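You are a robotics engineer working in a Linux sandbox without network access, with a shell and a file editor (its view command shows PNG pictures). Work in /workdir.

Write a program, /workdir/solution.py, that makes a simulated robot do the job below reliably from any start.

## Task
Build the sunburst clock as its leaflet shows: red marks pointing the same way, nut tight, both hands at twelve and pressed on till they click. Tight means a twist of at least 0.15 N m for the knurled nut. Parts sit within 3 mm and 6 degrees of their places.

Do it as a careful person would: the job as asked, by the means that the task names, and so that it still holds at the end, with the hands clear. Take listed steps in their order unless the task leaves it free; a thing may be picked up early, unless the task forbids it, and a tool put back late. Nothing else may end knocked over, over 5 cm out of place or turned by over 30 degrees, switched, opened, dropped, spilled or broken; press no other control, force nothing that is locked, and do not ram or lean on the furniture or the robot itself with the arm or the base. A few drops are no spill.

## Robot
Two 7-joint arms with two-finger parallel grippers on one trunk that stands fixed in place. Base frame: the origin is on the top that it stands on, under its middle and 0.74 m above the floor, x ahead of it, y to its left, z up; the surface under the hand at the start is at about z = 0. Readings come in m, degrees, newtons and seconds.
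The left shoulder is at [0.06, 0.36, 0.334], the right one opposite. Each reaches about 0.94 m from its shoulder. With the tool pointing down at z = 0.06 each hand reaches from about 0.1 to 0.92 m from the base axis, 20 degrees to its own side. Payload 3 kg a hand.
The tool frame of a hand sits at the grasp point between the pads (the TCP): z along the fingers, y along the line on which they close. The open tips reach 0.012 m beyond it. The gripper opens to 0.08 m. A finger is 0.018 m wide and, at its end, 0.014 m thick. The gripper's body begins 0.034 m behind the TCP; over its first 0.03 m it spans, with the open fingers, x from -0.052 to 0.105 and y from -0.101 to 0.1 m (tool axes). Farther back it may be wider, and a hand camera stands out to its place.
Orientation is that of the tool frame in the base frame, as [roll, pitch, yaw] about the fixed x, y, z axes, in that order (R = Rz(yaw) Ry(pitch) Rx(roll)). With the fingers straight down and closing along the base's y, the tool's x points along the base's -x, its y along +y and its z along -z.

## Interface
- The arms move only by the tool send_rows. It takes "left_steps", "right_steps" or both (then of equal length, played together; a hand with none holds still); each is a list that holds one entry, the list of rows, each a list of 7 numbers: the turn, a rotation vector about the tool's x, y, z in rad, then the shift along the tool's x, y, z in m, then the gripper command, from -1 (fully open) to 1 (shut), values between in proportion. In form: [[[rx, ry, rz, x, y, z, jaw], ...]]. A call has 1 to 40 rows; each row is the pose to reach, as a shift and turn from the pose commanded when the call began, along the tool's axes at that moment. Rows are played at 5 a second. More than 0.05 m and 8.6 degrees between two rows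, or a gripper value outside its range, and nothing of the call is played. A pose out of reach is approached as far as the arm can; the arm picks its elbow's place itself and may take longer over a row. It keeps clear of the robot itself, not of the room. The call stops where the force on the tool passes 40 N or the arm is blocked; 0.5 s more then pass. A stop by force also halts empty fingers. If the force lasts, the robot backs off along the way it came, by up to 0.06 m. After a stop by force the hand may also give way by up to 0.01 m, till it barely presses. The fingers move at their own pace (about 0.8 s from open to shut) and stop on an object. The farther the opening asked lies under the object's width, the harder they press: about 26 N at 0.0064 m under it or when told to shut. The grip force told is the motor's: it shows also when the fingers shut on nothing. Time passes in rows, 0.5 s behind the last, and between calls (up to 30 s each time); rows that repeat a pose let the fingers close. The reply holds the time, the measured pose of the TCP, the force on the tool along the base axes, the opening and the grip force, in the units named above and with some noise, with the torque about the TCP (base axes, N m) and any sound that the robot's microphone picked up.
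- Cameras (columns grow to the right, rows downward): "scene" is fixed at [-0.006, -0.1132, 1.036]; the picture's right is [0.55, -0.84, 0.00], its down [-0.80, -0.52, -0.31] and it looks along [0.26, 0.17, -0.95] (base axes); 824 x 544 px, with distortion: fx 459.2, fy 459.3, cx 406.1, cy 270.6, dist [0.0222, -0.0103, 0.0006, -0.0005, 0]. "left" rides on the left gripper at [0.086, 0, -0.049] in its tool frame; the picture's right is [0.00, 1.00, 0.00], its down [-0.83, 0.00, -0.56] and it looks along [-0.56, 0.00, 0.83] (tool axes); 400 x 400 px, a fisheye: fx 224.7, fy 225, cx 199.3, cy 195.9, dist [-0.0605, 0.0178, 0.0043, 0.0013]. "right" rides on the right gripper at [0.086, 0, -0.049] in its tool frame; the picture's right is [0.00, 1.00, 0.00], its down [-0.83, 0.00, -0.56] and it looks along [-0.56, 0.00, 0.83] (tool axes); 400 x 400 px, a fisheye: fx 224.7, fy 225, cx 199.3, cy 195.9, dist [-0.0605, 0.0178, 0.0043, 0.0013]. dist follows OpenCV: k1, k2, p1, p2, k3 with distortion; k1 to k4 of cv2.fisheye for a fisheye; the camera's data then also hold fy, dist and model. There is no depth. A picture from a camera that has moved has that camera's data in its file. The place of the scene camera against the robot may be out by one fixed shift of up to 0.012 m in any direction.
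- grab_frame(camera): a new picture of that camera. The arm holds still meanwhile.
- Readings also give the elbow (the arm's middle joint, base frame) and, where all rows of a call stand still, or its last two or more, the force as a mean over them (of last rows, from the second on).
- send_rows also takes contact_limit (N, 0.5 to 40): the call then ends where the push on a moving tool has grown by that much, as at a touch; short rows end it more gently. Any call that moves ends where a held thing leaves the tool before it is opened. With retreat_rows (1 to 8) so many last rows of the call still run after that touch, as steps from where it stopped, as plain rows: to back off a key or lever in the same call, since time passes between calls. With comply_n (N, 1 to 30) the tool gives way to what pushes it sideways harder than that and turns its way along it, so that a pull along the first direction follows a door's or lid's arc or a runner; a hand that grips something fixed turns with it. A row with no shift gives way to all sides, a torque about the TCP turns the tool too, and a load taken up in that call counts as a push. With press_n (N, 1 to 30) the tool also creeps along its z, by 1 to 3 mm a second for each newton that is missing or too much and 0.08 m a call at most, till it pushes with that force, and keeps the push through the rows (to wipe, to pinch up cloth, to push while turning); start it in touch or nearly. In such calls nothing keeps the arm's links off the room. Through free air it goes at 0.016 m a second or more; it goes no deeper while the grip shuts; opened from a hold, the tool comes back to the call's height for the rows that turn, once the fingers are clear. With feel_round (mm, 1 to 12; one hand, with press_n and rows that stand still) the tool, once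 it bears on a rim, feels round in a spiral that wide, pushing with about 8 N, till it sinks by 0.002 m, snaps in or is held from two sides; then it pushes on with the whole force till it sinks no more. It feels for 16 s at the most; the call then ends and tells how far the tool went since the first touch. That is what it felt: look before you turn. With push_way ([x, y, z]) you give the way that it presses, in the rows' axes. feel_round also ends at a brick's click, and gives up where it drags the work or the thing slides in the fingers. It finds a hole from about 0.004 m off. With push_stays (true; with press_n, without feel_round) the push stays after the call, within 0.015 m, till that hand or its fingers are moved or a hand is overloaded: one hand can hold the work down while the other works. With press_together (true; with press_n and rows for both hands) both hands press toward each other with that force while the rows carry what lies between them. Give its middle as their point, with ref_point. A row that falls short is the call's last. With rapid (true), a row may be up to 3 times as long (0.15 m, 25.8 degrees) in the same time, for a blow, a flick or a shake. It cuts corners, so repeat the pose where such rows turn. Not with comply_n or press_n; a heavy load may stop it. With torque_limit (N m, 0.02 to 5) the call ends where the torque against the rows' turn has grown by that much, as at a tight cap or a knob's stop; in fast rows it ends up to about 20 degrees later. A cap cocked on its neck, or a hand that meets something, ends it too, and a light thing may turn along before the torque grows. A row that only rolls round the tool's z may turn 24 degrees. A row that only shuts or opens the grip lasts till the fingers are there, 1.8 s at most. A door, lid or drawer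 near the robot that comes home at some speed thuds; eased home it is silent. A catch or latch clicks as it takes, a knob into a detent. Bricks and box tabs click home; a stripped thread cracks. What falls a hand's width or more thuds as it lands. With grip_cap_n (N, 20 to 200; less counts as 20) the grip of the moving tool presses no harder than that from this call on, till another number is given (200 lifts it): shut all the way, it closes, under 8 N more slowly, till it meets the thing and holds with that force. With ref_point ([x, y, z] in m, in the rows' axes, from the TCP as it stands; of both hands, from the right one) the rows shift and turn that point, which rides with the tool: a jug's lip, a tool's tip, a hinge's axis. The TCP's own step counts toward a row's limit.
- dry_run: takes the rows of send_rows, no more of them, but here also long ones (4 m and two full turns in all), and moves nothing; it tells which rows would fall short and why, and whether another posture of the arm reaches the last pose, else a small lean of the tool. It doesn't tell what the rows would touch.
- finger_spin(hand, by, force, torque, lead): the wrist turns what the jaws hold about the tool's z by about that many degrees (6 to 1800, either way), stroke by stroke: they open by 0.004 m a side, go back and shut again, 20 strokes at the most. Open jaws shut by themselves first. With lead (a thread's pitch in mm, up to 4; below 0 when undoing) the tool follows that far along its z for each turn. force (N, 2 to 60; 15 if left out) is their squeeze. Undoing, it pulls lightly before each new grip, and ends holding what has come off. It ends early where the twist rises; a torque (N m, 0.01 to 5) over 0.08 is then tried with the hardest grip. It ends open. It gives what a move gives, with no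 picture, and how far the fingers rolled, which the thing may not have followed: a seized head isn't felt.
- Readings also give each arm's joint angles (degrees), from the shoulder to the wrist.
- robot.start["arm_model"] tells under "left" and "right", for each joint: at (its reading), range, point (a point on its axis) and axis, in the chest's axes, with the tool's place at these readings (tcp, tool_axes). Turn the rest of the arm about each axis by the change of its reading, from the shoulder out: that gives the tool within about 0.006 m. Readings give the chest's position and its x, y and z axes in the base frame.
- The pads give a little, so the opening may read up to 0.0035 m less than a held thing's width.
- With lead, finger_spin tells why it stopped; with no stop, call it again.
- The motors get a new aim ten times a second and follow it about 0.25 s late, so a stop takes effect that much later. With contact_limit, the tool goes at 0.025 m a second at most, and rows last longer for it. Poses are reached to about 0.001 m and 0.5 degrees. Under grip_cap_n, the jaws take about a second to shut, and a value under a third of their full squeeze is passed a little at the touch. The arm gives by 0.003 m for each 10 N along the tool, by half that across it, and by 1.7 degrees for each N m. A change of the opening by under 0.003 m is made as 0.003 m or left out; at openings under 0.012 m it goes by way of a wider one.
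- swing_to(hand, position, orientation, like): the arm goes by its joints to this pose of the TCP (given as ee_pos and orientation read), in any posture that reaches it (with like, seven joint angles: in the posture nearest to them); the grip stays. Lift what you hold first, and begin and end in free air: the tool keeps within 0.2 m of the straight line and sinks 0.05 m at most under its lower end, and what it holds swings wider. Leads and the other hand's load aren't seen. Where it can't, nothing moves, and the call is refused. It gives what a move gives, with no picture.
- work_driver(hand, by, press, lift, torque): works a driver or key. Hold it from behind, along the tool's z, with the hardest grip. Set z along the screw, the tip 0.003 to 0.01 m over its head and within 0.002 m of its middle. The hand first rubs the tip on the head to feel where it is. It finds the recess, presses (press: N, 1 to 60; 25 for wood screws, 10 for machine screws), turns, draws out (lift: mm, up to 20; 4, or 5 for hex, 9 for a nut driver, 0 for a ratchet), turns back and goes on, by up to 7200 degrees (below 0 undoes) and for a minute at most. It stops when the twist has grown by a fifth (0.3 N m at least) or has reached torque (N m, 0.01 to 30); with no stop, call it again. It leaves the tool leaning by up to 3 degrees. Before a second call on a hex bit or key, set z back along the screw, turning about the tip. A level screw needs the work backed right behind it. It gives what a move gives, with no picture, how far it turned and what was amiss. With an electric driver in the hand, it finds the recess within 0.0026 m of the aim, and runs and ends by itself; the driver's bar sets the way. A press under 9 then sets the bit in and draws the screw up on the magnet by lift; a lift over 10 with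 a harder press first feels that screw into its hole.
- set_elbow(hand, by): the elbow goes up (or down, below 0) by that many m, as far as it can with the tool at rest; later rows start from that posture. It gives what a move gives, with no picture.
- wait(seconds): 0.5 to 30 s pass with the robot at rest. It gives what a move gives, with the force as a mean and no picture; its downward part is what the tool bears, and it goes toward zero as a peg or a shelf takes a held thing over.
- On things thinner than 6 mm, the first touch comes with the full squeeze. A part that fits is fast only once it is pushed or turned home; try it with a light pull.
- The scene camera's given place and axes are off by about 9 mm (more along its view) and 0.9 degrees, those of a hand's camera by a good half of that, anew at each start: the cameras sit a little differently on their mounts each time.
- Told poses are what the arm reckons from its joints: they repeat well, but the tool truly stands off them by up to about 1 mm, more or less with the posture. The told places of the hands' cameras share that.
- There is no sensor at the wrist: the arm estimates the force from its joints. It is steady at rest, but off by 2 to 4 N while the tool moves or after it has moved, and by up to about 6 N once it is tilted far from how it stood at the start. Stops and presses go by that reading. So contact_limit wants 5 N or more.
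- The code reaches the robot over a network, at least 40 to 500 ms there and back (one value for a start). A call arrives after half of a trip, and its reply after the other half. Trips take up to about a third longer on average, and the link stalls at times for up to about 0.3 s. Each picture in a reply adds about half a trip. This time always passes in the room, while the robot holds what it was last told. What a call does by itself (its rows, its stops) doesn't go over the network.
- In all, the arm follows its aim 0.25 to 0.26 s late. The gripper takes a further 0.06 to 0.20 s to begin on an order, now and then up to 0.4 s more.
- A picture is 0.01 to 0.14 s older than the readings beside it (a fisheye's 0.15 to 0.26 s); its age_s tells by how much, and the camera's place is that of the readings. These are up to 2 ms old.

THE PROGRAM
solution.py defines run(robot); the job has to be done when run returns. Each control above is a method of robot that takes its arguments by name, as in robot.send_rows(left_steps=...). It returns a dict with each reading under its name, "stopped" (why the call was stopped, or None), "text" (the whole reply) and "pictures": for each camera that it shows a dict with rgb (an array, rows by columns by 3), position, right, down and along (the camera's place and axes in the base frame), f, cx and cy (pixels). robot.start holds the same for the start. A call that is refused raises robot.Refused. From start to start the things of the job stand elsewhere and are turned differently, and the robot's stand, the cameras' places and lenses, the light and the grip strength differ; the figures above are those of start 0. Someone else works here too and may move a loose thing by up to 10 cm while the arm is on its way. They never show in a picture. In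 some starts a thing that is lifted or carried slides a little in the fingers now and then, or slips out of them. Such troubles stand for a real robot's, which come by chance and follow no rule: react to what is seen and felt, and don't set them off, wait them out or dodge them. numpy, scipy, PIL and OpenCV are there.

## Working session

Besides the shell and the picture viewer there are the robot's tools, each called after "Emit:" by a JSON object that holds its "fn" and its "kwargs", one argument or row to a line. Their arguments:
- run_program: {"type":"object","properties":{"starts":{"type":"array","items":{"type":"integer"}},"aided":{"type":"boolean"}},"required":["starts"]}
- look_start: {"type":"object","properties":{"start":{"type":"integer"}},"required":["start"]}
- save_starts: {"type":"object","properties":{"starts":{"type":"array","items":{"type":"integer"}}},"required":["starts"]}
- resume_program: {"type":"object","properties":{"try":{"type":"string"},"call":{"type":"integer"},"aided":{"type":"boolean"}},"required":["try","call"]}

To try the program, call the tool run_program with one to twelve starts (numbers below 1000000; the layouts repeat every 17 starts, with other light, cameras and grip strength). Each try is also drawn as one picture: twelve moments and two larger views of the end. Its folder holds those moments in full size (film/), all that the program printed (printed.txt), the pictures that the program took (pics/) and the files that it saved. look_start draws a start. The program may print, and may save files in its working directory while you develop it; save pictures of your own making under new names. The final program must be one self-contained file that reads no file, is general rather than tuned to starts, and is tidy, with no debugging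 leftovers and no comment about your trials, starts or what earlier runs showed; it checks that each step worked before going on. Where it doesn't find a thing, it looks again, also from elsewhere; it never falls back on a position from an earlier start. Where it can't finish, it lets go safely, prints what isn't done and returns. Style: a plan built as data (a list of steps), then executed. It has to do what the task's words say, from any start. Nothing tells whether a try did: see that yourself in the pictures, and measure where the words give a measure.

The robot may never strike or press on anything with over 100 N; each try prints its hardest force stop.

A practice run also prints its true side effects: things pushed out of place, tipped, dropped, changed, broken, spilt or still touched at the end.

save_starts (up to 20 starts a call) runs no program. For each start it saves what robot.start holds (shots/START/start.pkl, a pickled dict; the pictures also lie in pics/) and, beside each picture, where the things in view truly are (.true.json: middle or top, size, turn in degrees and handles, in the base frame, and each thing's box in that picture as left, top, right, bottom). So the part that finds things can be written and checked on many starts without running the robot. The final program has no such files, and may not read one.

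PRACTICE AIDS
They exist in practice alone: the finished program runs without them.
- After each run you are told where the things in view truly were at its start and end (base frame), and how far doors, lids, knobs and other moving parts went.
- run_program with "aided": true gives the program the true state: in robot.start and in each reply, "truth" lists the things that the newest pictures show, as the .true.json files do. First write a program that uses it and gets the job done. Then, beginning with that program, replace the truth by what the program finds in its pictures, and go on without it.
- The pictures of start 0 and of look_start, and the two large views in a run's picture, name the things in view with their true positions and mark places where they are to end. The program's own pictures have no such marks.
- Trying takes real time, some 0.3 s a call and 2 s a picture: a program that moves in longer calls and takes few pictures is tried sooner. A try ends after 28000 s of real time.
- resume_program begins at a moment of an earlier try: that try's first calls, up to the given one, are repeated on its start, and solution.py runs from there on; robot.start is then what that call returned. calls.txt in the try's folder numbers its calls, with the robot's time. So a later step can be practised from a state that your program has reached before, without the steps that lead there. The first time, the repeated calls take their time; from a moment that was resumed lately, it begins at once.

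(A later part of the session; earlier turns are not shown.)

```bash
cd /workdir; sed -n '/== 11/,$p' runs/036_start18/log.txt | cut -c1-240 | head -120
```

```text
== 11 minute hand at twelve call 538 t=822.6 real=1829
choice None
choice ('left', 'cost 5.8 drawback 3.5 yaw -40 tilt 20 x 1 open 18 parked -50.0', array([ 62.,  28.,  23., 136.,   2.,   1., -34.]), array([  84.77, -219.65,    0.42]))
   fit#543 recognise minute hand q=0.91 n=70 d=[-1.46  0.16  0.17  0.08 -0.02  0.22] at=[  85.06 -221.09    0.59]
   fit#543 recognise minute hand q=0.91 n=70 d=[-0.1  -0.25  0.12  0.08 -0.01  0.17] at=[  85.04 -221.17    0.54]
   fit#543 recognise minute hand q=0.19 n=64 d=[ 1.66  0.86  0.06 -0.02 -0.02  0.21] at=[  84.06 -197.35    0.48]
   fit#543 recognise hour hand q=0.49 n=55 d=[-1.51  0.47 -0.03 -0.06  0.    1.12] at=[  84.78 -221.23    0.39]
   fit#543 recognise hour hand q=0.56 n=55 d=[-0.07 -0.07 -0.1  -0.05  0.02 -0.55] at=[  84.87 -221.19    0.32]
   fit#543 recognise hour hand q=0.21 n=56 d=[ 0.49 -3.23 -0.04  0.01 -0.02  3.22] at=[  83.53 -243.37    0.38]
 #544 approach l {'contact_limit': 8.0} z=33.0 F=[0.6, 1.2, -0.1] T=0.34 gap=0.0183/0.1 
   fit#546 approach minute hand q=0.70 n=69 d=[ 0.16 -0.01  0.28  0.12 -0.01  0.14] at=[  85.02 -220.94    0.87]
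 #547 close_on l {'contact_limit': 7.0} z=17.7 F=[1.2, 0.4, 0.6] T=0.33 gap=0.0183/0.2 
   fit#550 recognise minute hand q=0.45 n=64 d=[-1.14 -0.81  0.11  0.03 -0.03  0.35] at=[  86.21 -221.25    0.97]
   fit#550 recognise minute hand q=0.50 n=66 d=[ 0.41 -1.7   0.06  0.06 -0.05 -0.33] at=[  85.08 -221.02    0.92]
   fit#550 recognise minute hand q=0.37 n=30 d=[ 3.08  0.46  0.28 -0.01  0.05 -2.76] at=[  89.74 -214.23    1.14]
 #556 set_down l {'contact_limit': 8.0} z=18.6 F=[0.0, 0.2, 0.5] T=0.09 gap=0.011/25.1 
 #557 set_down l {'contact_limit': 6.0} z=16.8 F=[1.0, 0.5, 1.1] T=0.22 gap=0.011/25.1 ['stopped in row 5 (left hand): the force on the tool changed by as much as was asked; the commanded pose now li']
choice ('left', 'cost 1.6 drawback 0.0 yaw 0 tilt 0 x 0 open 23 parked -50.0', array([  45.,   33.,   10.,  113.,  -10.,   34., -118.]), array([ 408.29, -141.5 ,    0.  ]))
   fit#564 recognise minute hand q=0.97 n=70 d=[-2.    0.48 -0.26  0.01 -0.03  0.51] at=[ 406.3  -141.02   -0.26]
   fit#564 recognise minute hand q=0.97 n=70 d=[-0.51  0.49 -0.3   0.   -0.03  0.49] at=[ 406.28 -141.01   -0.3 ]
   fit#564 recognise minute hand q=0.33 n=66 d=[ 0.66 -0.26  0.07 -0.01 -0.02 -0.88] at=[ 431.67 -142.67    0.07]
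   fit#564 recognise hour hand q=0.50 n=56 d=[-1.49  0.36 -0.08 -0.01  0.02 -2.6 ] at=[ 406.8  -141.14   -0.08]
   fit#564 recognise hour hand q=0.50 n=56 d=[-0.05  0.37 -0.14 -0.01  0.02 -2.6 ] at=[ 406.74 -141.13   -0.14]
   fit#564 recognise hour hand q=0.25 n=52 d=[ 0.49 -0.11 -0.02  0.01  0.02  0.87] at=[ 428.81 -141.38   -0.02]
 #565 approach l {'contact_limit': 8.0} z=29.5 F=[1.0, 0.4, 1.2] T=0.27 gap=0.024/0.0 
   fit#567 approach minute hand q=0.87 n=70 d=[-0.27  0.11  0.26  0.04  0.01 -0.17] at=[ 406.02 -140.91    0.  ]
 #568 feel_height l {'contact_limit': 7.0} z=16.1 F=[2.6, 0.9, -0.4] T=0.32 gap=0.024/0.1 
 #569 feel_height l {'contact_limit': 6.0} z=12.7 F=[1.6, 1.0, 0.2] T=0.22 gap=0.0238/0.0 ['stopped in row 8 (left hand): the force on the tool changed by as much as was asked; the commanded pose now li']
 #570 feel_height l {'press_n': 4} z=12.7 F=[0.7, 2.0, 4.5] T=0.22 gap=0.024/0.3 
   fit#567 take minute hand q=0.91 n=140 d=[ 0.37 -0.08  0.    0.   -0.    0.1 ] at=[ 406.39 -140.99    0.17]
 #572 close_on l {'contact_limit': 7.0} z=13.9 F=[1.8, 1.4, -0.7] T=0.11 gap=0.024/0.0 
   fit#575 take minute hand q=0.72 n=68 d=[-1.09  0.45  0.    0.01  0.02  0.3 ] at=[ 405.3  -140.55    0.17]
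   fit#580 fit_held minute hand q=0.90 n=68 d=[-0.15  0.13  0.    0.03  0.03 -0.05] at=[-0.15 -0.08 13.3 ]
   fit#580 see_back clock back q=0.72 n=308 d=[-0.04  0.15 -0.22 -0.06  0.04 -0.07] at=[340.37 136.45   0.6 ]
 #581 lower l {'contact_limit': 8.0} z=74.4 F=[0.6, 0.1, -0.3] T=0.2 gap=0.0112/24.9 
   fit#583 fit_held minute hand q=0.68 n=68 d=[-0.01 -0.04  0.    0.04 -0.05  0.11] at=[-0.15 -0.04 13.3 ]
   fit#583 see_back clock back q=0.79 n=249 d=[-0.12 -0.06  0.45 -0.   -0.02  0.07] at=[340.24 136.41   1.05]
 #585 lower l {'contact_limit': 6.0} z=69.1 F=[-0.4, 1.6, 0.3] T=0.24 gap=0.0112/25.2 ['stopped in row 6 (left hand): the force on the tool changed by as much as was asked; the commanded pose now li']
   offset [ 0.51 -0.11  6.31  0.01 -0.06  0.07]
 #586 lower l {'press_n': 8} z=68.8 F=[-1.5, 3.3, 9.9] T=0.23 gap=0.0112/24.9 
   offset [-0.05 -0.49  6.11  0.01 -0.06  0.07]
 #588 lower l {'press_n': 8, 'feel_round': 2.0} z=64.0 F=[0.6, 0.5, 1.5] T=0.32 gap=0.0112/25.1 ['the left tool went since the first touch: [-0.0026, -0.0006, -0.0051]', 'stopped in row 12 (left hand): it sank and bears again, or is held fr
   offset [-2.78 -1.76  1.32  0.01  0.24  0.07]
   fit#591 fit_held minute hand q=0.34 n=68 d=[-0.98  0.34  0.01  0.    0.14 -0.9 ] at=[-1.13 -0.37 13.29]
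   fit#591 fit_held minute hand q=0.59 n=68 d=[ 1.34 -0.24  2.73 -1.4   7.53  1.06] at=[ 1.19  0.19 10.57]
   fit#591 fit_held minute hand q=0.25 n=64 d=[ 1.2  -3.18  0.93  2.09  1.18  5.61] at=[-3.93  3.14  8.37]
   fit#591 fit_held minute hand q=0.68 n=68 d=[ 3.62  0.06  5.31 -0.58  9.96  1.08] at=[-1.52 -0.11 11.99]
   fit#591 fit_held minute hand q=0.57 n=68 d=[ 2.07 -0.32 -0.85 -1.7   6.76  1.03] at=[ 1.92  0.27 10.15]
   fit#591 fit_held minute hand q=0.62 n=68 d=[ 0.34 -0.21  6.16 -0.63  8.41  1.25] at=[ 0.2   0.17 11.13]
   fit#591 fit_held minute hand q=0.56 n=68 d=[-0.51 -0.44  0.44 -1.47  4.8   0.66] at=[4.34 0.4  8.85]
   fit#591 fit_held minute hand q=0.29 n=68 d=[-0.97 -0.47 -0.24  1.04 -3.55  1.03] at=[ 3.88  0.44 17.53]
   fit#591 fit_held minute hand q=0.56 n=68 d=[-0.59  0.18  0.46  0.32 -4.69  2.61] at=[-3.19 -0.21 11.71]
   fit#591 fit_held minute hand q=0.66 n=68 d=[-0.46  0.2   0.91  0.12 -5.15  1.79] at=[-2.34 -0.24 11.76]
   fit#591 fit_held minute hand q=0.69 n=67 d=[-0.3   0.13  1.4  -0.06 -0.73  1.5 ] at=[-1.5  -0.17 11.62]
   fit#591 fit_held minute hand q=0.75 n=67 d=[ 0.11 -0.05  1.93 -0.55  3.79  1.36] at=[-0.51  0.01 11.33]
   fit#591 fit_held minute hand q=0.54 n=68 d=[ 2.32 -0.3   2.96 -1.44 12.01  0.72] at=[ 2.48  0.25 10.01]
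   fit#591 fit_held minute hand q=0.39 n=67 d=[ 0.9   0.01  1.8   0.03  8.45 -2.1 ] at=[ 1.69 -0.05 11.16]
   fit#591 fit_held minute hand q=0.31 n=68 d=[-0.25 -0.2   1.39 -2.34  6.91 -1.82] at=[ 1.22  0.17 11.73]
   fit#591 fit_held minute hand q=0.31 n=58 d=[ 1.81 -4.76 -0.52  3.71 -0.57  5.27] at=[ 4.51  4.71 12.04]
   fit#591 fit_held minute hand q=0.32 n=65 d=[0.51 0.06 2.01 2.4  2.36 1.36] at=[ 0.25 -0.28 11.29]
   fit#591 fit_held minute hand q=0.28 n=65 d=[-0.09  0.08  1.73  0.1   3.35 -0.05] at=[-0.27 -0.01 11.57]
   fit#591 fit_held minute hand q=0.26 n=68 d=[-0.18  0.34  1.69  1.14  2.98  0.28] at=[-0.42 -0.27 11.61]
   fit#591 fit_held minute hand q=0.62 n=68 d=[ 1.28 -0.45  2.74 -1.2   7.77 -6.79] at=[ 1.18  0.24 10.56]
   fit#591 fit_held minute hand q=0.63 n=67 d=[ 0.97 -0.01  2.55 -1.41  7.7   8.9 ] at=[ 0.82  0.08 10.75]
   fit#591 fit_held minute hand q=0.35 n=68 d=[-1.01 -0.03  1.39 -0.36  4.53  3.78] at=[-1.11 -0.32 11.91]
   fit#591 fit_held minute hand q=0.28 n=65 d=[-1.44 -0.52  1.   -1.65  2.03 -4.26] at=[-1.65 -0.19 12.3 ]
   fit#591 fit_held minute hand q=0.30 n=64 d=[-1.52 -0.75  0.92 -1.33  1.82 -3.56] at=[-1.8  -0.27 12.37]
   fit#591 see_back clock back q=0.80 n=238 d=[-1.6  -1.68 -0.43  0.02 -0.01  0.08] at=[338.42 134.96   0.62]
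   offset [-1.35  0.14  3.24 -0.35 11.94  1.44]
 #593 press_home l {'press_n': 19} z=57.4 F=[0.0, 2.6, 11.3] T=0.39 gap=0.0114/25.7 
   fit#600 see_back clock back q=0.73 n=312 d=[-0.44  0.26 -0.02  0.07  0.06 -0.07] at=[338.02 135.27   0.61]
 #601 stand_on_axis l {'contact_limit': 8.0} z=86.1 F=[1.0, -0.9, 1.6] T=0.26 gap=0.0046/0.1 
 #602 push_with_tips l {'contact_limit': 6.0} z=71.4 F=[0.6, 0.0, 0.4] T=0.14 gap=0.0046/0.1 ['stopped in row 17 (left hand): the force on the tool changed by as much as was asked; the commanded pose now l']
 #603 press_home l {'press_n': 22} z=70.2 F=[-4.0, 3.5, 20.1] T=0.22 gap=0.0046/0.3 ['heard: snap']
   fit#607 see_back clock back q=0.80 n=265 d=[ 0.4  -0.67 -0.15 -0.05 -0.07  0.08] at=[338.33 134.55   0.46]
   fit#607 in_place minute hand q=0.35 n=66 d=[-0.62  0.12  0.45  0.17 -0.88 -0.87] at=[337.65 134.72  48.91]
   fit#611 see_back clock back q=0.78 n=302 d=[-0.37  0.45 -0.01  0.15 -0.03  0.07] at=[338.02 135.05   0.45]
   fit#611 in_place minute hand q=0.43 n=68 d=[-2.62 -0.4  -0.46 -0.06 -0.25 -3.7 ] at=[335.25 134.85  47.98]
   fit#614 see_back clock back q=0.83 n=298 d=[ 0.38  0.26  0.14  0.07  0.18 -0.03] at=[338.43 135.26   0.59]
   fit#614 in_place minute hand q=0.17 n=70 d=[-0.46 -0.39  0.34 -0.65  0.71 -2.83] at=[337.94 134.7   48.92]
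   fit#620 seek_back clock back q=0.83 n=298 d=[2.82 0.35 0.5  0.02 0.09 0.56] at=[338.28 135.21   0.5 ]
   fit#620 seek_back clock back q=0.11 n=327 d=[-4.24 -7.7   0.82  0.1  -0.06  0.23] at=[316.77 100.27   0.82]
   fit#620 seek_back clock back q=0.11 n=276 d=[ 1.8   1.83 -0.66 -0.07  0.03 -2.91] at=[322.71 181.44  -0.66]
   fit#620 seek_back clock back q=0.84 n=298 d=[ 0.01  0.01 -0.    0.03  0.02  0.  ] at=[338.29 135.21   0.5 ]
   fit#620 seek minute hand q=0.47 n=92 d=[-0.68  2.62 -0.03  0.    0.03 -4.47] at=[459.93 135.69  -0.03]
   fit#629 seek_back clock back q=0.86 n=317 d=[ 0.94 -1.6   0.6   0.21  0.04  0.23] at=[338.99 136.49   0.6 ]
   fit#629 seek_back clock back q=0.15 n=260 d=[ 1.85  0.81 -0.06 -0.17  0.1  -0.92] at=[325.3  180.31  -0.06]
   fit#629 seek_back clock back q=0.11 n=326 d=[-6.06 -5.88  1.26  0.05 -0.01 -0.01] at=[317.67 101.9    1.26]
   fit#629 seek_back clock back q=0.85 n=317 d=[-0.   -0.   -0.02  0.03 -0.01 -0.  ] at=[338.99 136.49   0.58]
   fit#649 seek minute hand q=0.46 n=63 d=[ 2.18 -1.4   0.07 -0.   -0.01  3.37] at=[ 517.92 -762.58    0.07]
   fit#649 seek minute hand q=0.54 n=61 d=[ 2.72  1.81  0.15 -0.   -0.04 -4.41] at=[ 659.06 -597.16    0.15]
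choice ('right', 'cost 6.0 drawback 2.7 yaw -135 tilt 0 x 0 open 23 parked -50.0', array([-17.,  37.,  -5., 105.,   4.,  38., -11.]), array([ 659.06, -597.16,    0.15]))
 #653 approach r {} z=155.3 F=[-9.8, -11.6, 4.1] T=0.29 gap=0.0207/0.2 ['stopped (right hand): the force on the tool passed its limit at 56 N (the readings are from after the stop); t']
choice ('right', 'cost 8.5 drawback 4.8 yaw 15 tilt 30 x -1 open 23 parked -50.0', array([   4.,   38.,  -26.,  122.,  -11.,   -4., -139.]), array([ 659.06, -597.16,    0.15]))
 #656 approach r {} z=153.0 F=[1.2, -0.8, -0.2] T=0.01 gap=0.0235/0.1 ['stopped (right hand): the force on the tool passed its limit at 40 N (the readings are from after the stop); t']
choice ('right', 'cost 9.6 drawback 4.3 yaw -105 tilt 0 x 0 open 23 parked -50.0', array([-15.,  38.,  -7., 105.,   7.,  38., -42.]), array([ 659.06, -597.16,    0.15]))
choice ('right', 'cost 4.8 drawback 0.0 yaw -100 tilt 0 x 0 open 18 parked -50.0', array([-13.,  38.,  -9., 105.,   9.,  38., -48.]), array([ 659.06, -597.16,    0.15]))
 #658 approach r {} z=153.3 F=[-1.9, -2.3, 1.1] T=-0.04 gap=0.0183/0.1 ['stopped (right hand): the force on the tool passed its limit at 40 N (the readings are from after the stop); t']
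choice ('right', 'cost 12.7 drawback 4.2 yaw -150 tilt 10 x -0 open 23 parked -50.0', array([-12.,  35.,  -9., 113.,   9.,  22.,   2.]), array([ 659.06, -597.16,    0.15]))
choice ('right', 'cost 7.5 drawback 4.5 yaw 100 tilt 30 x 0 open 18 parked -50.0', array([-25.,  36.,   1., 110.,  54.,  34.,  68.]), array([ 659.06, -597.16,    0.15]))
 #661 approach r {} z=140.1 F=[0.4, -0.8, -0.3] T=0.02 gap=0.0185/0.0 ['stopped (right hand): the force on the tool passed its limit at 40 N (the readings are from after the stop); t']
choice ('right', 'cost 12.7 drawback 4.2 yaw -150 tilt 10 x -0 open 23 parked -50.0', array([-14.,  35.,  -7., 113.,   6.,  22.,   4.]), array([ 659.06, -597.16,    0.15]))
choice ('right', 'cost 8.7 drawback 2.6 yaw -150 tilt 0 x 8 open 49 parked -50.0', array([-16.,  37.,  -7., 106.,   7.,  38.,   2.]), array([ 659.06, -597.16,    0.15]))
 #663 approach r {} z=143.1 F=[-9.0, -10.1, 1.8] T=-0.22 gap=0.0172/0.0 ['stopped (right hand): the force on the tool passed its limit at 44 N (the readings are from after the stop); t']
choice ('right', 'cost 14.9 drawback 5.6 yaw 30 tilt 30 x -1 open 23 parked -50.0', array([ -12.,   36.,  -10.,  124.,   -6.,   -9., -164.]), array([ 659.06, -597.16,    0.15]))
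choice ('right', 'cost 9.7 drawback 5.2 yaw -80 tilt 0 x -31 open 80 parked -50.0', array([-16.,  34.,  -5., 112.,   5.,  34., -65.]), array([ 659.06, -597.16,    0.15]))
 #665 approach r {} z=140.0 F=[-6.4, -12.9, -1.3] T=-0.18 gap=0.0774/0.1 ['stopped (right hand): the force on the tool passed its limit at 40 N (the readings are from after the stop); t']
choice ('right', 'cost 15.0 drawback 5.6 yaw 30 tilt 30 x -1 open 23 parked -50.0', array([ -12.,   36.,  -10.,  124.,   -6.,   -9., -164.]), array([ 659.06, -597.16,    0.15]))
choice ('right', 'cost 10.8 drawback 5.2 yaw -160 tilt 0 x 11 open 80 parked -50.0', array([-17.,  36.,  -8., 107.,   8.,  37.,  10.]), array([ 659.06, -597.16,    0.15]))
 #667 approach r {} z=140.9 F=[-6.9, -13.7, -2.3] T=-0.26 gap=0.0774/0.0 ['stopped (right hand): the force on the tool passed its limit at 46 N (the readings are from after the stop); t']
== end call 669 t=1085.8 real=2144
```

View /workdir/runs/036_start18/film.png

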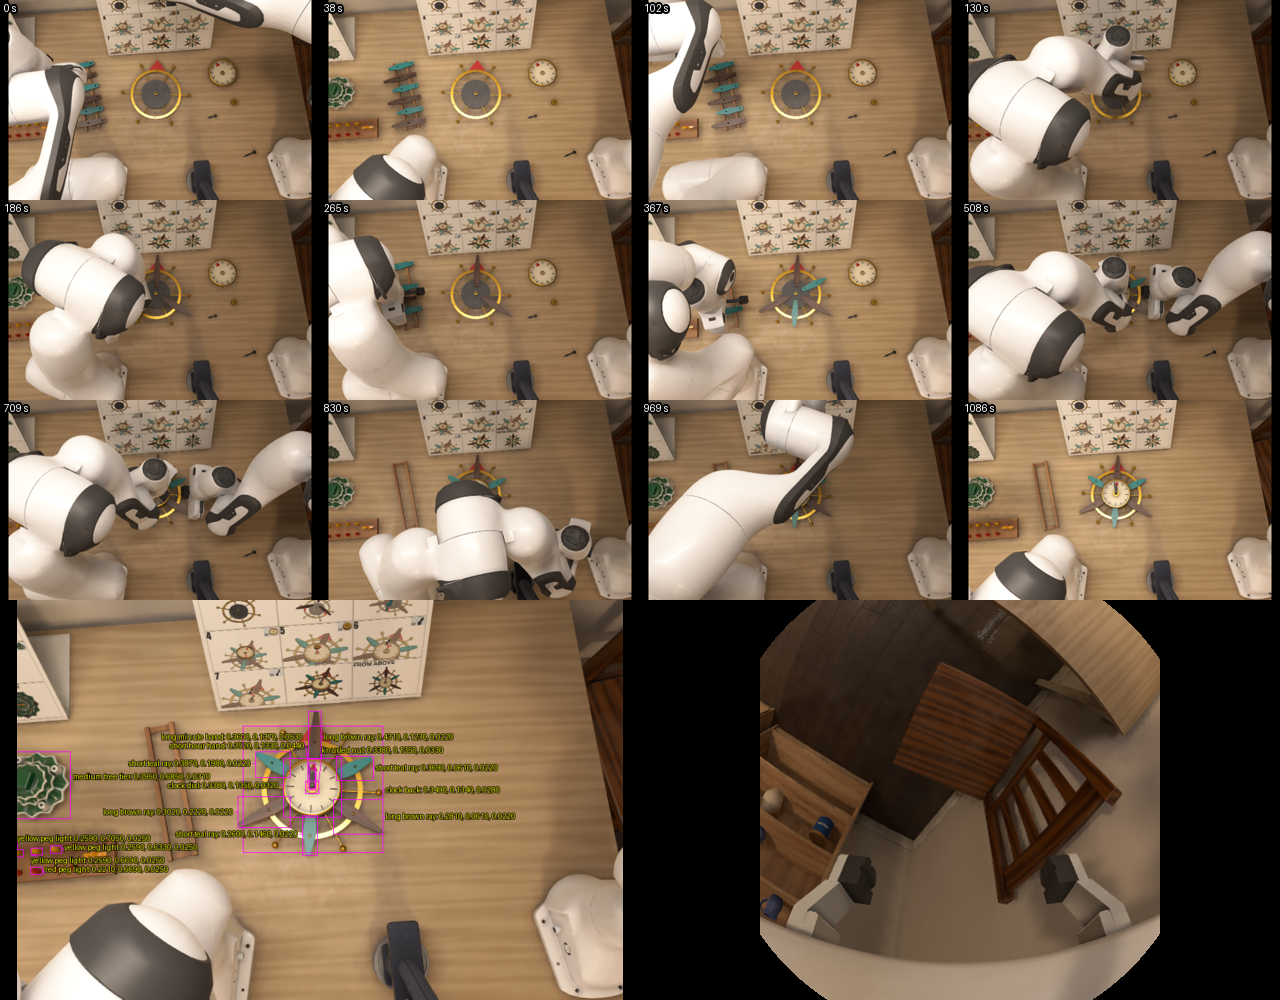

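```bash
cd /workdir && for d in runs/*/log.txt; do if grep -q "== 10" $d; then echo "#### $d"; sed -n '/== 10/,$p' $d | grep -E "^==| lower | offset|press_home|push_with|in_place" | awk '!s[$0]++' | grep -v "contact_limit': 8.0" | sed -e "s/\['stopped in row.*//" -e "s/'stopped in row 12 (\(left\|right\) hand)://" | cut -c1-200; fi; done | head -170
```

```text
#### runs/014_start8/log.txt
== 10 hour hand at twelve call 154 t=625.5 real=502
 #179 lower l {'contact_limit': 6.0} z=62.1 F=[2.1, -1.7, 1.1] T=0.0 gap=0.0108 
   offset [-0.46  0.44  8.52  0.06 -0.03  0.04]
 #180 lower l {'press_n': 8} z=54.9 F=[0.9, 0.1, 7.1] T=0.14 gap=0.0108 
   offset [-0.46  0.05  1.42  0.06 -0.03  0.04]
 #182 press_home l {'press_n': 16} z=53.7 F=[-2.2, 2.9, 17.7] T=0.23 gap=0.0108 ['heard: snap']
== 11 minute hand at twelve call 187 t=673.4 real=575
 #242 lower r {'contact_limit': 6.0} z=69.8 F=[-1.3, -1.8, 0.4] T=0.08 gap=0.0112 
   offset [ 0.21  0.77  7.31  0.2  -0.14 -0.03]
 #243 lower r {'press_n': 8} z=69.8 F=[-1.1, -5.0, 8.7] T=0.07 gap=0.0112 
   offset [ 0.11  0.97  7.31  0.2  -0.14 -0.03]
 #245 lower r {'press_n': 8, 'feel_round': 2.5} z=63.3 F=[-0.5, -0.6, 2.9] T=0.04 gap=0.0112 ['the right tool went since the first touch: [-0.0027, 0.0004, -0.0064]',  it sank and bears again, or is h
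   offset [-2.43  1.44  1.91  0.2  -0.04 -0.03]
 #247 press_home r {'press_n': 16} z=62.1 F=[-4.0, -4.8, 17.4] T=0.14 gap=0.0112 ['heard: snap']
== 12 hands clear call 252 t=770.2 real=700
#### runs/015_start11/log.txt
== 10 hour hand at twelve call 451 t=745.9 real=1020
#### runs/015_start7/log.txt
== 10 hour hand at twelve call 2877 t=3526.8 real=6263
 #2900 lower l {} z=70.5 F=[-0.1, -1.2, -1.0] T=-0.2 gap=0.0112/25.5 ['stops so far: 4, the hardest at 40 N']
 #2901 lower l {'contact_limit': 6.0} z=52.7 F=[1.6, -1.9, 1.0] T=-0.14 gap=0.0112/25.9 ['stops so far: 4, the hardest at 40 N', 'stopped in row 21 (left hand): the force on the tool changed by as muc
   offset [-0.33 -0.47  0.7  -0.4   0.16 -0.53]
   offset [-0.29 -0.28  0.87 -0.37  0.25  0.01]
 #2905 press_home l {'press_n': 16} z=49.6 F=[-2.7, 0.3, 13.9] T=-0.05 gap=0.0112/25.9 ['stops so far: 4, the hardest at 40 N']
 #2906 press_home l {'press_n': 19} z=49.6 F=[-4.5, 2.0, 19.9] T=-0.07 gap=0.0112/25.6 ['stops so far: 4, the hardest at 40 N']
 #2907 press_home l {'press_n': 22} z=49.6 F=[-5.2, 2.5, 22.5] T=-0.01 gap=0.0112/26.3 ['stops so far: 4, the hardest at 40 N']
 #2916 push_with_tips l {'contact_limit': 6.0} z=61.5 F=[0.1, -1.0, 0.5] T=-0.11 gap=0.0063/0.0 ['stops so far: 4, the hardest at 40 N', 'stopped in row 16 (left hand): the force on the tool changed b
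 #2917 press_home l {'press_n': 22} z=60.1 F=[-4.4, 5.2, 22.5] T=-0.07 gap=0.0067/1.5 ['heard: snap', 'stops so far: 4, the hardest at 40 N']
   fit#2921 in_place hour hand q=0.77 n=56 d=[-0.12 -0.2  -0.23 -0.36 -0.72 -0.34] at=[401.74  -5.56  38.83]
== 11 minute hand at twelve call 2921 t=3585.3 real=6326
 #2944 lower l {} z=72.0 F=[0.2, -1.8, 0.0] T=0.0 gap=0.0112/25.5 ['stops so far: 4, the hardest at 40 N']
 #2945 lower l {'contact_limit': 6.0} z=62.4 F=[0.4, -0.4, 4.5] T=-0.1 gap=0.0112/26.3 ['stops so far: 4, the hardest at 40 N']
   offset [-0.92  0.12  0.87 -0.04 -0.14 -0.55]
   offset [-1.27 -0.61  1.    0.05 -0.18  0.44]
 #2949 press_home l {'press_n': 16} z=60.0 F=[-4.5, 1.7, 16.5] T=-0.1 gap=0.0112/26.1 ['stops so far: 4, the hardest at 40 N']
 #2950 press_home l {'press_n': 19} z=59.9 F=[-5.3, 2.5, 19.3] T=-0.1 gap=0.0112/25.9 ['stops so far: 4, the hardest at 40 N']
 #2951 press_home l {'press_n': 22} z=59.9 F=[-6.0, 3.2, 21.8] T=-0.1 gap=0.0113/26.2 ['stops so far: 4, the hardest at 40 N']
 #2960 push_with_tips l {'contact_limit': 6.0} z=70.8 F=[0.1, -1.7, 1.7] T=-0.02 gap=0.0064/0.2 ['stops so far: 4, the hardest at 40 N', 'stopped in row 18 (left hand): the force on the tool changed b
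 #2961 press_home l {'press_n': 22} z=69.5 F=[-5.1, 2.4, 22.7] T=-0.03 gap=0.0071/1.3 ['heard: snap', 'stops so far: 4, the hardest at 40 N']
   fit#2965 in_place minute hand q=0.77 n=66 d=[-1.36 -1.21 -0.5  -0.06 -0.03 -0.7 ] at=[401.97  -7.2   47.6 ]
== 12 hands clear call 2965 t=3641.6 real=6408
#### runs/023_start4/log.txt
== 10 hour hand at twelve call 382 t=614.5 real=1083
== end call 489 t=753.7 real=1160
#### runs/030_start4/log.txt
== 10 hour hand at twelve call 0 t=0 real=0
 #161 lower r {'contact_limit': 6.0} z=68.9 F=[-1.8, 0.5, -1.6] T=0.13 gap=0.0111/39.6 
   offset [ 0.14 -0.11 15.86 -0.32 -0.01  0.03]
 #162 lower r {'press_n': 8} z=61.5 F=[-4.3, -1.5, 8.3] T=0.13 gap=0.0111/40.1 
   offset [ 0.3   0.21  8.46 -0.32 -0.01  0.03]
 #164 lower r {'press_n': 8, 'feel_round': 2.0} z=53.3 F=[-1.3, 0.0, -1.6] T=-0.06 gap=0.0111/40.3 ['the right tool went since the first touch: [-0.0006, 0.0015, -0.0081]',  it sank and bears again, o
   offset [-1.   -0.36  0.25 -0.02 -0.21  0.14]
   offset [-2.47 -0.31 -0.02 -0.03  0.01  0.43]
 #169 press_home r {'press_n': 19} z=49.9 F=[-6.3, -4.3, 16.5] T=0.23 gap=0.0111/40.0 ['heard: snap']
   fit#174 in_place hour hand q=0.82 n=56 d=[-1.12  0.05 -1.04 -0.1  -0.16 -0.52] at=[302.27   3.88  38.7 ]
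== 11 minute hand at twelve call 174 t=896.6 real=215
 #206 lower r {'contact_limit': 6.0} z=69.7 F=[-1.5, 0.4, -0.8] T=0.27 gap=0.0111/40.2 
   offset [ 0.49  0.87  6.93 -0.02 -0.03 -0.05]
 #207 lower r {'press_n': 8} z=69.7 F=[-1.4, -3.0, 10.0] T=0.25 gap=0.0111/40.4 
   offset [ 0.24  0.34  6.93 -0.02 -0.03 -0.05]
 #209 lower r {'press_n': 8, 'feel_round': 2.0} z=63.3 F=[-1.5, -1.5, 2.3] T=0.03 gap=0.0111/40.3 ['the right tool went since the first touch: [-0.0003, 0.0017, -0.0065]',  it sank and bears again, or
   offset [-1.44 -0.23  1.63 -0.02  0.07  0.05]
   offset [-2.72 -0.07  1.45 -0.02  0.01 -0.01]
 #214 press_home r {'press_n': 19} z=60.6 F=[-4.7, -5.6, 15.8] T=0.07 gap=0.0111/39.9 ['heard: snap']
   fit#219 in_place minute hand q=0.74 n=70 d=[-1.41  0.17 -0.31  0.27 -1.41 -0.13] at=[302.32   3.74  48.43]
== 12 hands clear call 219 t=955.3 real=275
== end call 223 t=962.9 real=278
#### runs/036_start17/log.txt
== 10 hour hand at twelve call 387 t=718.7 real=1640
 #413 lower l {} z=72.7 F=[-0.2, 0.9, 1.6] T=0.14 gap=0.0111/27.2 ['head pan, tilt: [-11.2, 69.9]']
 #414 lower l {'contact_limit': 6.0} z=63.3 F=[0.2, 0.4, 2.3] T=0.09 gap=0.0111/27.0 ['head pan, tilt: [-11.2, 69.9]',  the force on the tool changed by as much as was asked; the commanded pose now l'
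   offset [0.17 0.21 9.44 0.12 0.32 0.11]
 #415 lower l {'press_n': 8} z=55.8 F=[-2.6, 2.1, 8.1] T=0.21 gap=0.0111/26.9 ['head pan, tilt: [-11.2, 69.9]']
   offset [0.48 0.17 2.04 0.12 0.32 0.11]
   offset [ 0.26  0.4   1.89  0.13  0.04 -0.3 ]
 #420 press_home l {'press_n': 19} z=54.5 F=[-5.1, 4.8, 20.4] T=0.17 gap=0.0111/26.9 ['head pan, tilt: [-11.2, 69.9]', 'heard: snap']
   fit#425 in_place hour hand q=0.77 n=56 d=[-0.22 -0.21 -0.44 -0.63  0.06 -0.37] at=[263.28 -25.42  38.08]
== 11 minute hand at twelve call 425 t=775.2 real=1714
 #475 lower l {} z=73.2 F=[0.7, -0.8, 1.5] T=0.02 gap=0.0112/27.0 ['head pan, tilt: [-11.2, 69.9]']
 #476 lower l {'contact_limit': 6.0} z=70.6 F=[-0.5, -1.1, 2.3] T=0.06 gap=0.0112/26.8 ['head pan, tilt: [-11.2, 69.9]', 'stopped in row 5 (left hand): the force on the tool changed by as much as was 
   offset [-0.03  0.53  6.89  0.33  0.28  0.49]
 #477 lower l {'press_n': 8} z=70.6 F=[-1.2, 0.3, 7.9] T=0.05 gap=0.0112/27.1 ['head pan, tilt: [-11.2, 69.9]']
   offset [-0.31 -0.58  6.79  0.23  0.28  0.49]
 #479 lower l {'press_n': 8, 'feel_round': 2.0} z=64.1 F=[-1.5, -1.3, 3.5] T=0.04 gap=0.0112/27.3 ['the left tool went since the first touch: [0.0017, -0.0002, -0.0064]', 'head pan, tilt: [-11.2, 69.9
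   offset [-2.1  -0.    1.29  0.43  0.39  0.49]
   offset [-3.   -0.14  1.06  0.39  0.54  0.67]
 #484 press_home l {'press_n': 19} z=62.4 F=[-2.9, 2.8, 18.4] T=-0.04 gap=0.0112/26.8 ['head pan, tilt: [-11.2, 69.9]', 'heard: snap']
   fit#489 in_place minute hand q=0.66 n=70 d=[-0.68  0.03  0.09  0.32 -1.77  0.18] at=[263.17 -26.13  47.78]
== 12 hands clear call 489 t=878.5 real=1837
== end call 494 t=890.0 real=1845
#### runs/036_start18/log.txt
== 10 hour hand at twelve call 486 t=754.7 real=1734
 #518 lower l {'contact_limit': 6.0} z=62.2 F=[-0.3, 0.3, -1.4] T=0.15 gap=0.011/25.0 
   offset [ 0.77  0.2   9.36 -0.44  0.36 -0.12]
 #519 lower l {'press_n': 8} z=54.6 F=[1.5, 0.2, 7.5] T=0.13 gap=0.011/24.8 
   offset [ 0.59  0.06  1.87 -0.47  0.27 -0.12]
   offset [ 1.45  0.32  1.91 -0.44  0.09 -1.07]
 #524 press_home l {'press_n': 19} z=50.8 F=[0.2, -1.6, 17.9] T=0.11 gap=0.0112/24.9 
 #533 push_with_tips l {'contact_limit': 6.0} z=61.9 F=[0.2, 1.7, 3.0] T=0.23 gap=0.0064/0.0 
 #534 press_home l {'press_n': 22} z=60.7 F=[-4.0, 4.9, 20.7] T=0.18 gap=0.0064/0.6 ['heard: snap']
   fit#538 in_place hour hand q=0.82 n=56 d=[-0.43  0.42 -0.49  0.69  0.45 -1.48] at=[339.96 136.73  39.32]
== 11 minute hand at twelve call 538 t=822.6 real=1829
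 #585 lower l {'contact_limit': 6.0} z=69.1 F=[-0.4, 1.6, 0.3] T=0.24 gap=0.0112/25.2 
   offset [ 0.51 -0.11  6.31  0.01 -0.06  0.07]
 #586 lower l {'press_n': 8} z=68.8 F=[-1.5, 3.3, 9.9] T=0.23 gap=0.0112/24.9 
   offset [-0.05 -0.49  6.11  0.01 -0.06  0.07]
 #588 lower l {'press_n': 8, 'feel_round': 2.0} z=64.0 F=[0.6, 0.5, 1.5] T=0.32 gap=0.0112/25.1 ['the left tool went since the first touch: [-0.0026, -0.0006, -0.0051]',  it sank and bears again, or i
   offset [-2.78 -1.76  1.32  0.01  0.24  0.07]
   offset [-1.35  0.14  3.24 -0.35 11.94  1.44]
 #593 press_home l {'press_n': 19} z=57.4 F=[0.0, 2.6, 11.3] T=0.39 gap=0.0114/25.7 
 #602 push_with_tips l {'contact_limit': 6.0} z=71.4 F=[0.6, 0.0, 0.4] T=0.14 gap=0.0046/0.1 
 #603 press_home l {'press_n': 22} z=70.2 F=[-4.0, 3.5, 20.1] T=0.22 gap=0.0046/0.3 ['heard: snap']
   fit#607 in_place minute hand q=0.35 n=66 d=[-0.62  0.12  0.45  0.17 -0.88 -0.87] at=[337.65 134.72  48.91]
   fit#611 in_place minute hand q=0.43 n=68 d=[-2.62 -0.4  -0.46 -0.06 -0.25 -3.7 ] at=[335.25 134.85  47.98]
   fit#614 in_place minute hand q=0.17 n=70 d=[-0.46 -0.39  0.34 -0.65  0.71 -2.83] at=[337.94 134.7   48.92]
== end call 669 t=1085.8 real=2144
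#### runs/036_start21/log.txt
== 10 hour hand at twelve call 387 t=622.7 real=1640
 #440 lower r {'contact_limit': 6.0} z=62.6 F=[-2.4, -2.5, -0.9] T=-0.08 gap=0.011/40.0 
   offset [-0.25  0.73  8.76 -0.02 -0.26  0.06]
 #441 lower r {'press_n': 8} z=62.5 F=[-4.0, -5.2, 7.9] T=-0.09 gap=0.011/40.0 
   offset [-0.47  0.91  8.66 -0.02 -0.26  0.06]
 #443 lower r {'press_n': 8, 'feel_round': 2.0} z=54.2 F=[-1.4, -1.0, -0.1] T=0.14 gap=0.011/39.9 ['the right tool went since the first touch: [-0.0006, 0.0014, -0.0081]',  it sank and bears again, or
   offset [-1.69  0.36  0.25 -0.02 -0.26  0.06]
   offset [-1.64 -0.01  0.35 -0.03 -0.29  0.38]
 #448 press_home r {'press_n': 19} z=52.6 F=[-6.2, -7.1, 18.4] T=0.07 gap=0.011/39.6 ['heard: snap']
   fit#453 in_place hour hand q=0.77 n=56 d=[-0.26  0.23 -0.1  -0.13 -0.35 -0.03] at=[302.45   7.93  39.65]
== 11 minute hand at twelve call 453 t=722.2 real=1755
== end call 642 t=995.4 real=2054
#### runs/036_start22/log.txt
== 10 hour hand at twelve call 450 t=732.2 real=1664
 #481 lower l {'contact_limit': 6.0} z=60.6 F=[-0.8, -1.1, -0.1] T=0.08 gap=0.011/35.4 
   offset [-0.44 -0.08  8.15 -0.25  0.19 -0.2 ]
 #482 lower l {'press_n': 8} z=53.4 F=[-2.3, 1.9, 7.1] T=0.09 gap=0.011/35.1 
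   offset [-0.38 -0.29  1.25 -0.25  0.19 -0.2 ]
   offset [-0.43 -0.3   0.8  -0.12 -0.01  0.27]
 #487 press_home l {'press_n': 19} z=51.9 F=[-7.3, 6.4, 19.5] T=0.1 gap=0.011/35.0 ['heard: snap']
   fit#492 in_place hour hand q=0.79 n=56 d=[-0.44  0.09 -0.56 -0.1  -0.49 -0.21] at=[291.58  65.58  38.8 ]
== 11 minute hand at twelve call 492 t=787.9 real=1729
 #521 lower l {'contact_limit': 6.0} z=69.1 F=[-0.4, -0.7, 0.8] T=0.03 gap=0.011/34.6 
   offset [ 0.14 -0.29  6.98  0.04 -0.12 -0.16]
 #522 lower l {'press_n': 8} z=63.7 F=[-2.4, -0.7, 7.0] T=0.03 gap=0.011/34.6 
   offset [ 0.08 -0.11  1.68  0.04 -0.12 -0.16]
   offset [-0.23 -0.4   1.49  0.13 -0.12 -0.05]
 #527 press_home l {'press_n': 19} z=62.3 F=[-4.3, 3.8, 20.3] T=0.07 gap=0.011/35.6 ['heard: snap']
   fit#532 in_place minute hand q=0.70 n=70 d=[-0.82 -0.27  0.02 -0.29 -0.99  0.06] at=[291.63  65.23  48.26]
== 12 hands clear call 532 t=837.6 real=1792
== end call 536 t=846.3 real=1798
```

```bash
cd /workdir && sed -n '/== 11/,$p' runs/036_start21/log.txt | cut -c1-220 | grep -v recognise | head -70
```

```text
== 11 minute hand at twelve call 453 t=722.2 real=1755
choice ('right', 'cost 5.8 drawback 0.0 yaw 0 tilt 0 x 0 open 23 parked -50.0', array([  16.,    7.,  -32.,  162., -162.,  -13.,  -53.]), array([ 252.74, -390.08,    0.36]))
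 #461 approach r {'contact_limit': 8.0} z=29.6 F=[1.0, -1.3, -0.5] T=0.03 gap=0.024/0.0 
   fit#463 approach minute hand q=0.93 n=70 d=[-0.72  0.17 -0.   -0.01 -0.02 -0.1 ] at=[ 249.92 -390.32   -0.23]
 #464 feel_height r {'contact_limit': 7.0} z=15.1 F=[-0.9, -2.2, -0.4] T=0.05 gap=0.024/0.2 
 #465 feel_height r {'contact_limit': 6.0} z=12.4 F=[0.8, -2.2, -0.7] T=-0.03 gap=0.0239/0.0 ['stopped in row 7 (right hand): the force on the tool changed by as much as was asked; the commanded pose now l']
 #466 feel_height r {'press_n': 4} z=12.3 F=[1.1, -2.2, 5.5] T=0.02 gap=0.0239/0.1 
   fit#463 take minute hand q=0.91 n=140 d=[ 0.52 -0.01 -0.   -0.   -0.   -0.02] at=[ 250.42 -390.15    0.15]
 #468 close_on r {'contact_limit': 7.0} z=13.7 F=[-2.2, -1.3, -2.4] T=-0.08 gap=0.024/0.1 
   fit#471 take minute hand q=0.93 n=67 d=[-0.29 -0.33  0.   -0.01  0.03 -0.23] at=[ 250.25 -390.55    0.15]
 #474 swing_to REFUSED it found no way there; nothing moved
 #475 swing_to REFUSED it found no way there; nothing moved
 #476 swing_to REFUSED it found no way there; nothing moved
 #477 swing_to REFUSED it found no way there; nothing moved
 #479 set_down r {'contact_limit': 8.0} z=16.4 F=[-0.2, -2.3, -2.3] T=0.0 gap=0.011/39.9 
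 #480 set_down r {'contact_limit': 6.0} z=13.4 F=[-0.4, -2.8, -0.3] T=0.02 gap=0.011/39.9 ['stopped in row 5 (right hand): the force on the tool changed by as much as was asked; the commanded pose now l']
choice ('right', 'cost 5.8 drawback 0.0 yaw 0 tilt 0 x 0 open 23 parked -50.0', array([  18.,    7.,  -35.,  162., -161.,  -13.,  -55.]), array([ 250.25, -390.55,    0.15]))
 #487 approach r {'contact_limit': 8.0} z=29.8 F=[0.1, -3.9, -2.2] T=-0.01 gap=0.024/0.0 
   fit#489 approach minute hand q=0.93 n=70 d=[-0.83  0.03  0.01 -0.   -0.02 -0.08] at=[ 249.76 -390.28   -0.43]
 #490 feel_height r {'contact_limit': 7.0} z=15.5 F=[0.6, -3.8, -2.1] T=0.07 gap=0.024/0.1 
 #491 feel_height r {'contact_limit': 6.0} z=12.3 F=[-1.5, -3.3, -2.7] T=0.01 gap=0.024/0.1 ['stopped in row 7 (right hand): the force on the tool changed by as much as was asked; the commanded pose now l']
 #492 feel_height r {'press_n': 4} z=12.2 F=[-2.4, -3.8, 4.3] T=0.01 gap=0.024/0.3 
   fit#489 take minute hand q=0.89 n=140 d=[ 0.57  0.02 -0.   -0.   -0.01  0.01] at=[ 250.3  -390.07    0.  ]
 #494 close_on r {'contact_limit': 7.0} z=13.5 F=[-0.1, -1.4, -3.1] T=0.02 gap=0.024/0.1 
   fit#497 take minute hand q=0.97 n=67 d=[-0.7  -0.05  0.   -0.    0.05  0.3 ] at=[ 249.66 -390.35    0.  ]
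 #500 swing_to REFUSED it found no way there; nothing moved
 #501 swing_to REFUSED it found no way there; nothing moved
 #502 swing_to REFUSED it found no way there; nothing moved
 #503 swing_to REFUSED it found no way there; nothing moved
 #505 set_down r {'contact_limit': 8.0} z=16.5 F=[-0.8, 0.6, -1.1] T=0.02 gap=0.011/39.5 
 #506 set_down r {'contact_limit': 6.0} z=13.3 F=[-0.8, -2.8, -2.2] T=0.02 gap=0.011/40.1 ['stopped in row 5 (right hand): the force on the tool changed by as much as was asked; the commanded pose now l']
choice ('right', 'cost 5.8 drawback 0.0 yaw 0 tilt 0 x 0 open 23 parked -50.0', array([  18.,    7.,  -34.,  162., -161.,  -12.,  -55.]), array([ 249.66, -390.35,    0.  ]))
 #513 approach r {'contact_limit': 8.0} z=30.0 F=[-1.6, -1.3, -1.4] T=0.06 gap=0.024/0.1 
 #514 approach r {'contact_limit': 8.0} z=28.9 F=[-1.9, -3.1, -2.8] T=-0.02 gap=0.024/0.0 
 #515 approach r {'contact_limit': 8.0} z=29.9 F=[-1.8, -3.9, -0.5] T=-0.03 gap=0.024/0.0 
   fit#517 approach minute hand q=0.93 n=70 d=[-0.74 -0.14 -0.06  0.01 -0.03  0.18] at=[ 249.27 -391.22   -0.51]
 #518 feel_height r {'contact_limit': 7.0} z=14.9 F=[-0.8, -1.3, -0.8] T=0.14 gap=0.024/0.0 
 #519 feel_height r {'contact_limit': 6.0} z=12.5 F=[-1.0, -1.4, -1.6] T=-0.01 gap=0.024/0.1 ['stopped in row 8 (right hand): the force on the tool changed by as much as was asked; the commanded pose now l']
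 #520 feel_height r {'press_n': 4} z=12.4 F=[-1.2, -2.1, 2.4] T=-0.01 gap=0.024/0.0 
   fit#517 take minute hand q=0.94 n=140 d=[ 0.85  0.1  -0.   -0.   -0.01 -0.09] at=[ 250.03 -390.83    0.18]
 #522 close_on r {'contact_limit': 7.0} z=12.5 F=[-1.3, -3.0, -1.0] T=0.02 gap=0.024/0.2 
 #523 close_on r {'contact_limit': 7.0} z=14.2 F=[0.5, -1.6, -2.2] T=0.07 gap=0.024/0.1 
   fit#526 take minute hand q=0.94 n=68 d=[-0.59  0.15  0.   -0.01  0.04  0.13] at=[ 249.42 -390.9     0.18]
 #529 swing_to REFUSED it found no way there; nothing moved
 #530 swing_to REFUSED it found no way there; nothing moved
 #531 swing_to REFUSED it found no way there; nothing moved
 #532 swing_to REFUSED it found no way there; nothing moved
 #534 set_down r {'contact_limit': 8.0} z=17.7 F=[0.7, -3.3, -1.8] T=0.03 gap=0.011/39.6 
 #535 set_down r {'contact_limit': 6.0} z=14.0 F=[-1.0, -1.9, -0.1] T=0.07 gap=0.011/40.6 ['stopped in row 6 (right hand): the force on the tool changed by as much as was asked; the commanded pose now l']
choice ('right', 'cost 5.8 drawback 0.0 yaw 0 tilt 0 x 0 open 23 parked -50.0', array([  17.,    7.,  -34.,  162., -161.,  -12.,  -55.]), array([ 249.42, -390.9 ,    0.18]))
 #542 approach r {'contact_limit': 8.0} z=29.5 F=[-2.0, -4.0, -1.4] T=0.15 gap=0.024/0.0 
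   fit#544 approach minute hand q=0.93 n=70 d=[-0.68 -0.1  -0.14 -0.01 -0.    0.06] at=[ 248.91 -391.55   -0.48]
 #545 feel_height r {'contact_limit': 7.0} z=16.3 F=[-1.5, -3.5, -1.1] T=0.16 gap=0.024/0.1 
 #546 feel_height r {'contact_limit': 7.0} z=14.9 F=[-1.2, -1.8, 0.9] T=0.2 gap=0.024/0.1 
 #547 feel_height r {'contact_limit': 6.0} z=12.3 F=[-0.3, -2.9, 1.8] T=0.05 gap=0.024/0.0 ['stopped in row 6 (right hand): the force on the tool changed by as much as was asked; the commanded pose now l']
 #548 feel_height r {'press_n': 4} z=12.4 F=[-0.2, -2.3, 0.8] T=0.05 gap=0.024/0.1 
   fit#544 take minute hand q=0.92 n=140 d=[ 0.85  0.07 -0.    0.   -0.01 -0.04] at=[ 249.68 -391.18    0.21]
 #550 close_on r {'contact_limit': 7.0} z=13.5 F=[-3.1, -3.2, -1.6] T=0.08 gap=0.024/0.1 
   fit#553 take minute hand q=0.94 n=68 d=[-0.37 -0.36  0.    0.01 -0.02 -0.04] at=[ 249.46 -391.65    0.21]
 #555 swing_to REFUSED it found no way there; nothing moved
 #557 swing_to REFUSED it found no way there; nothing moved
 #559 swing_to REFUSED it found no way there; nothing moved
 #560 swing_to REFUSED it found no way there; nothing moved
 #562 set_down r {'contact_limit': 8.0} z=16.0 F=[1.1, -3.8, -3.3] T=-0.01 gap=0.0108/40.2 
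 #563 set_down r {'contact_limit': 6.0} z=13.1 F=[-1.2, -2.2, -0.5] T=0.08 gap=0.0108/39.8 ['stopped in row 5 (right hand): the force on the tool changed by as much as was asked; the commanded pose now l']
choice ('right', 'cost 5.8 drawback 0.0 yaw 0 tilt 0 x 0 open 23 parked -50.0', array([  17.,    7.,  -33.,  162., -162.,  -12.,  -55.]), array([ 249.46, -391.65,    0.21]))
 #570 approach r {'contact_limit': 8.0} z=29.8 F=[-1.2, -3.0, -1.0] T=-0.07 gap=0.0238/0.0 
   fit#572 approach minute hand q=0.97 n=70 d=[-1.03  0.22 -0.08  0.01 -0.05  0.03] at=[ 249.41 -391.04   -0.34]
 #573 feel_height r {'contact_limit': 7.0} z=16.2 F=[-1.1, -2.7, -2.5] T=-0.08 gap=0.0238/0.2 
 #574 feel_height r {'contact_limit': 7.0} z=15.2 F=[-0.2, -3.6, -2.6] T=0.08 gap=0.0238/0.1 
```

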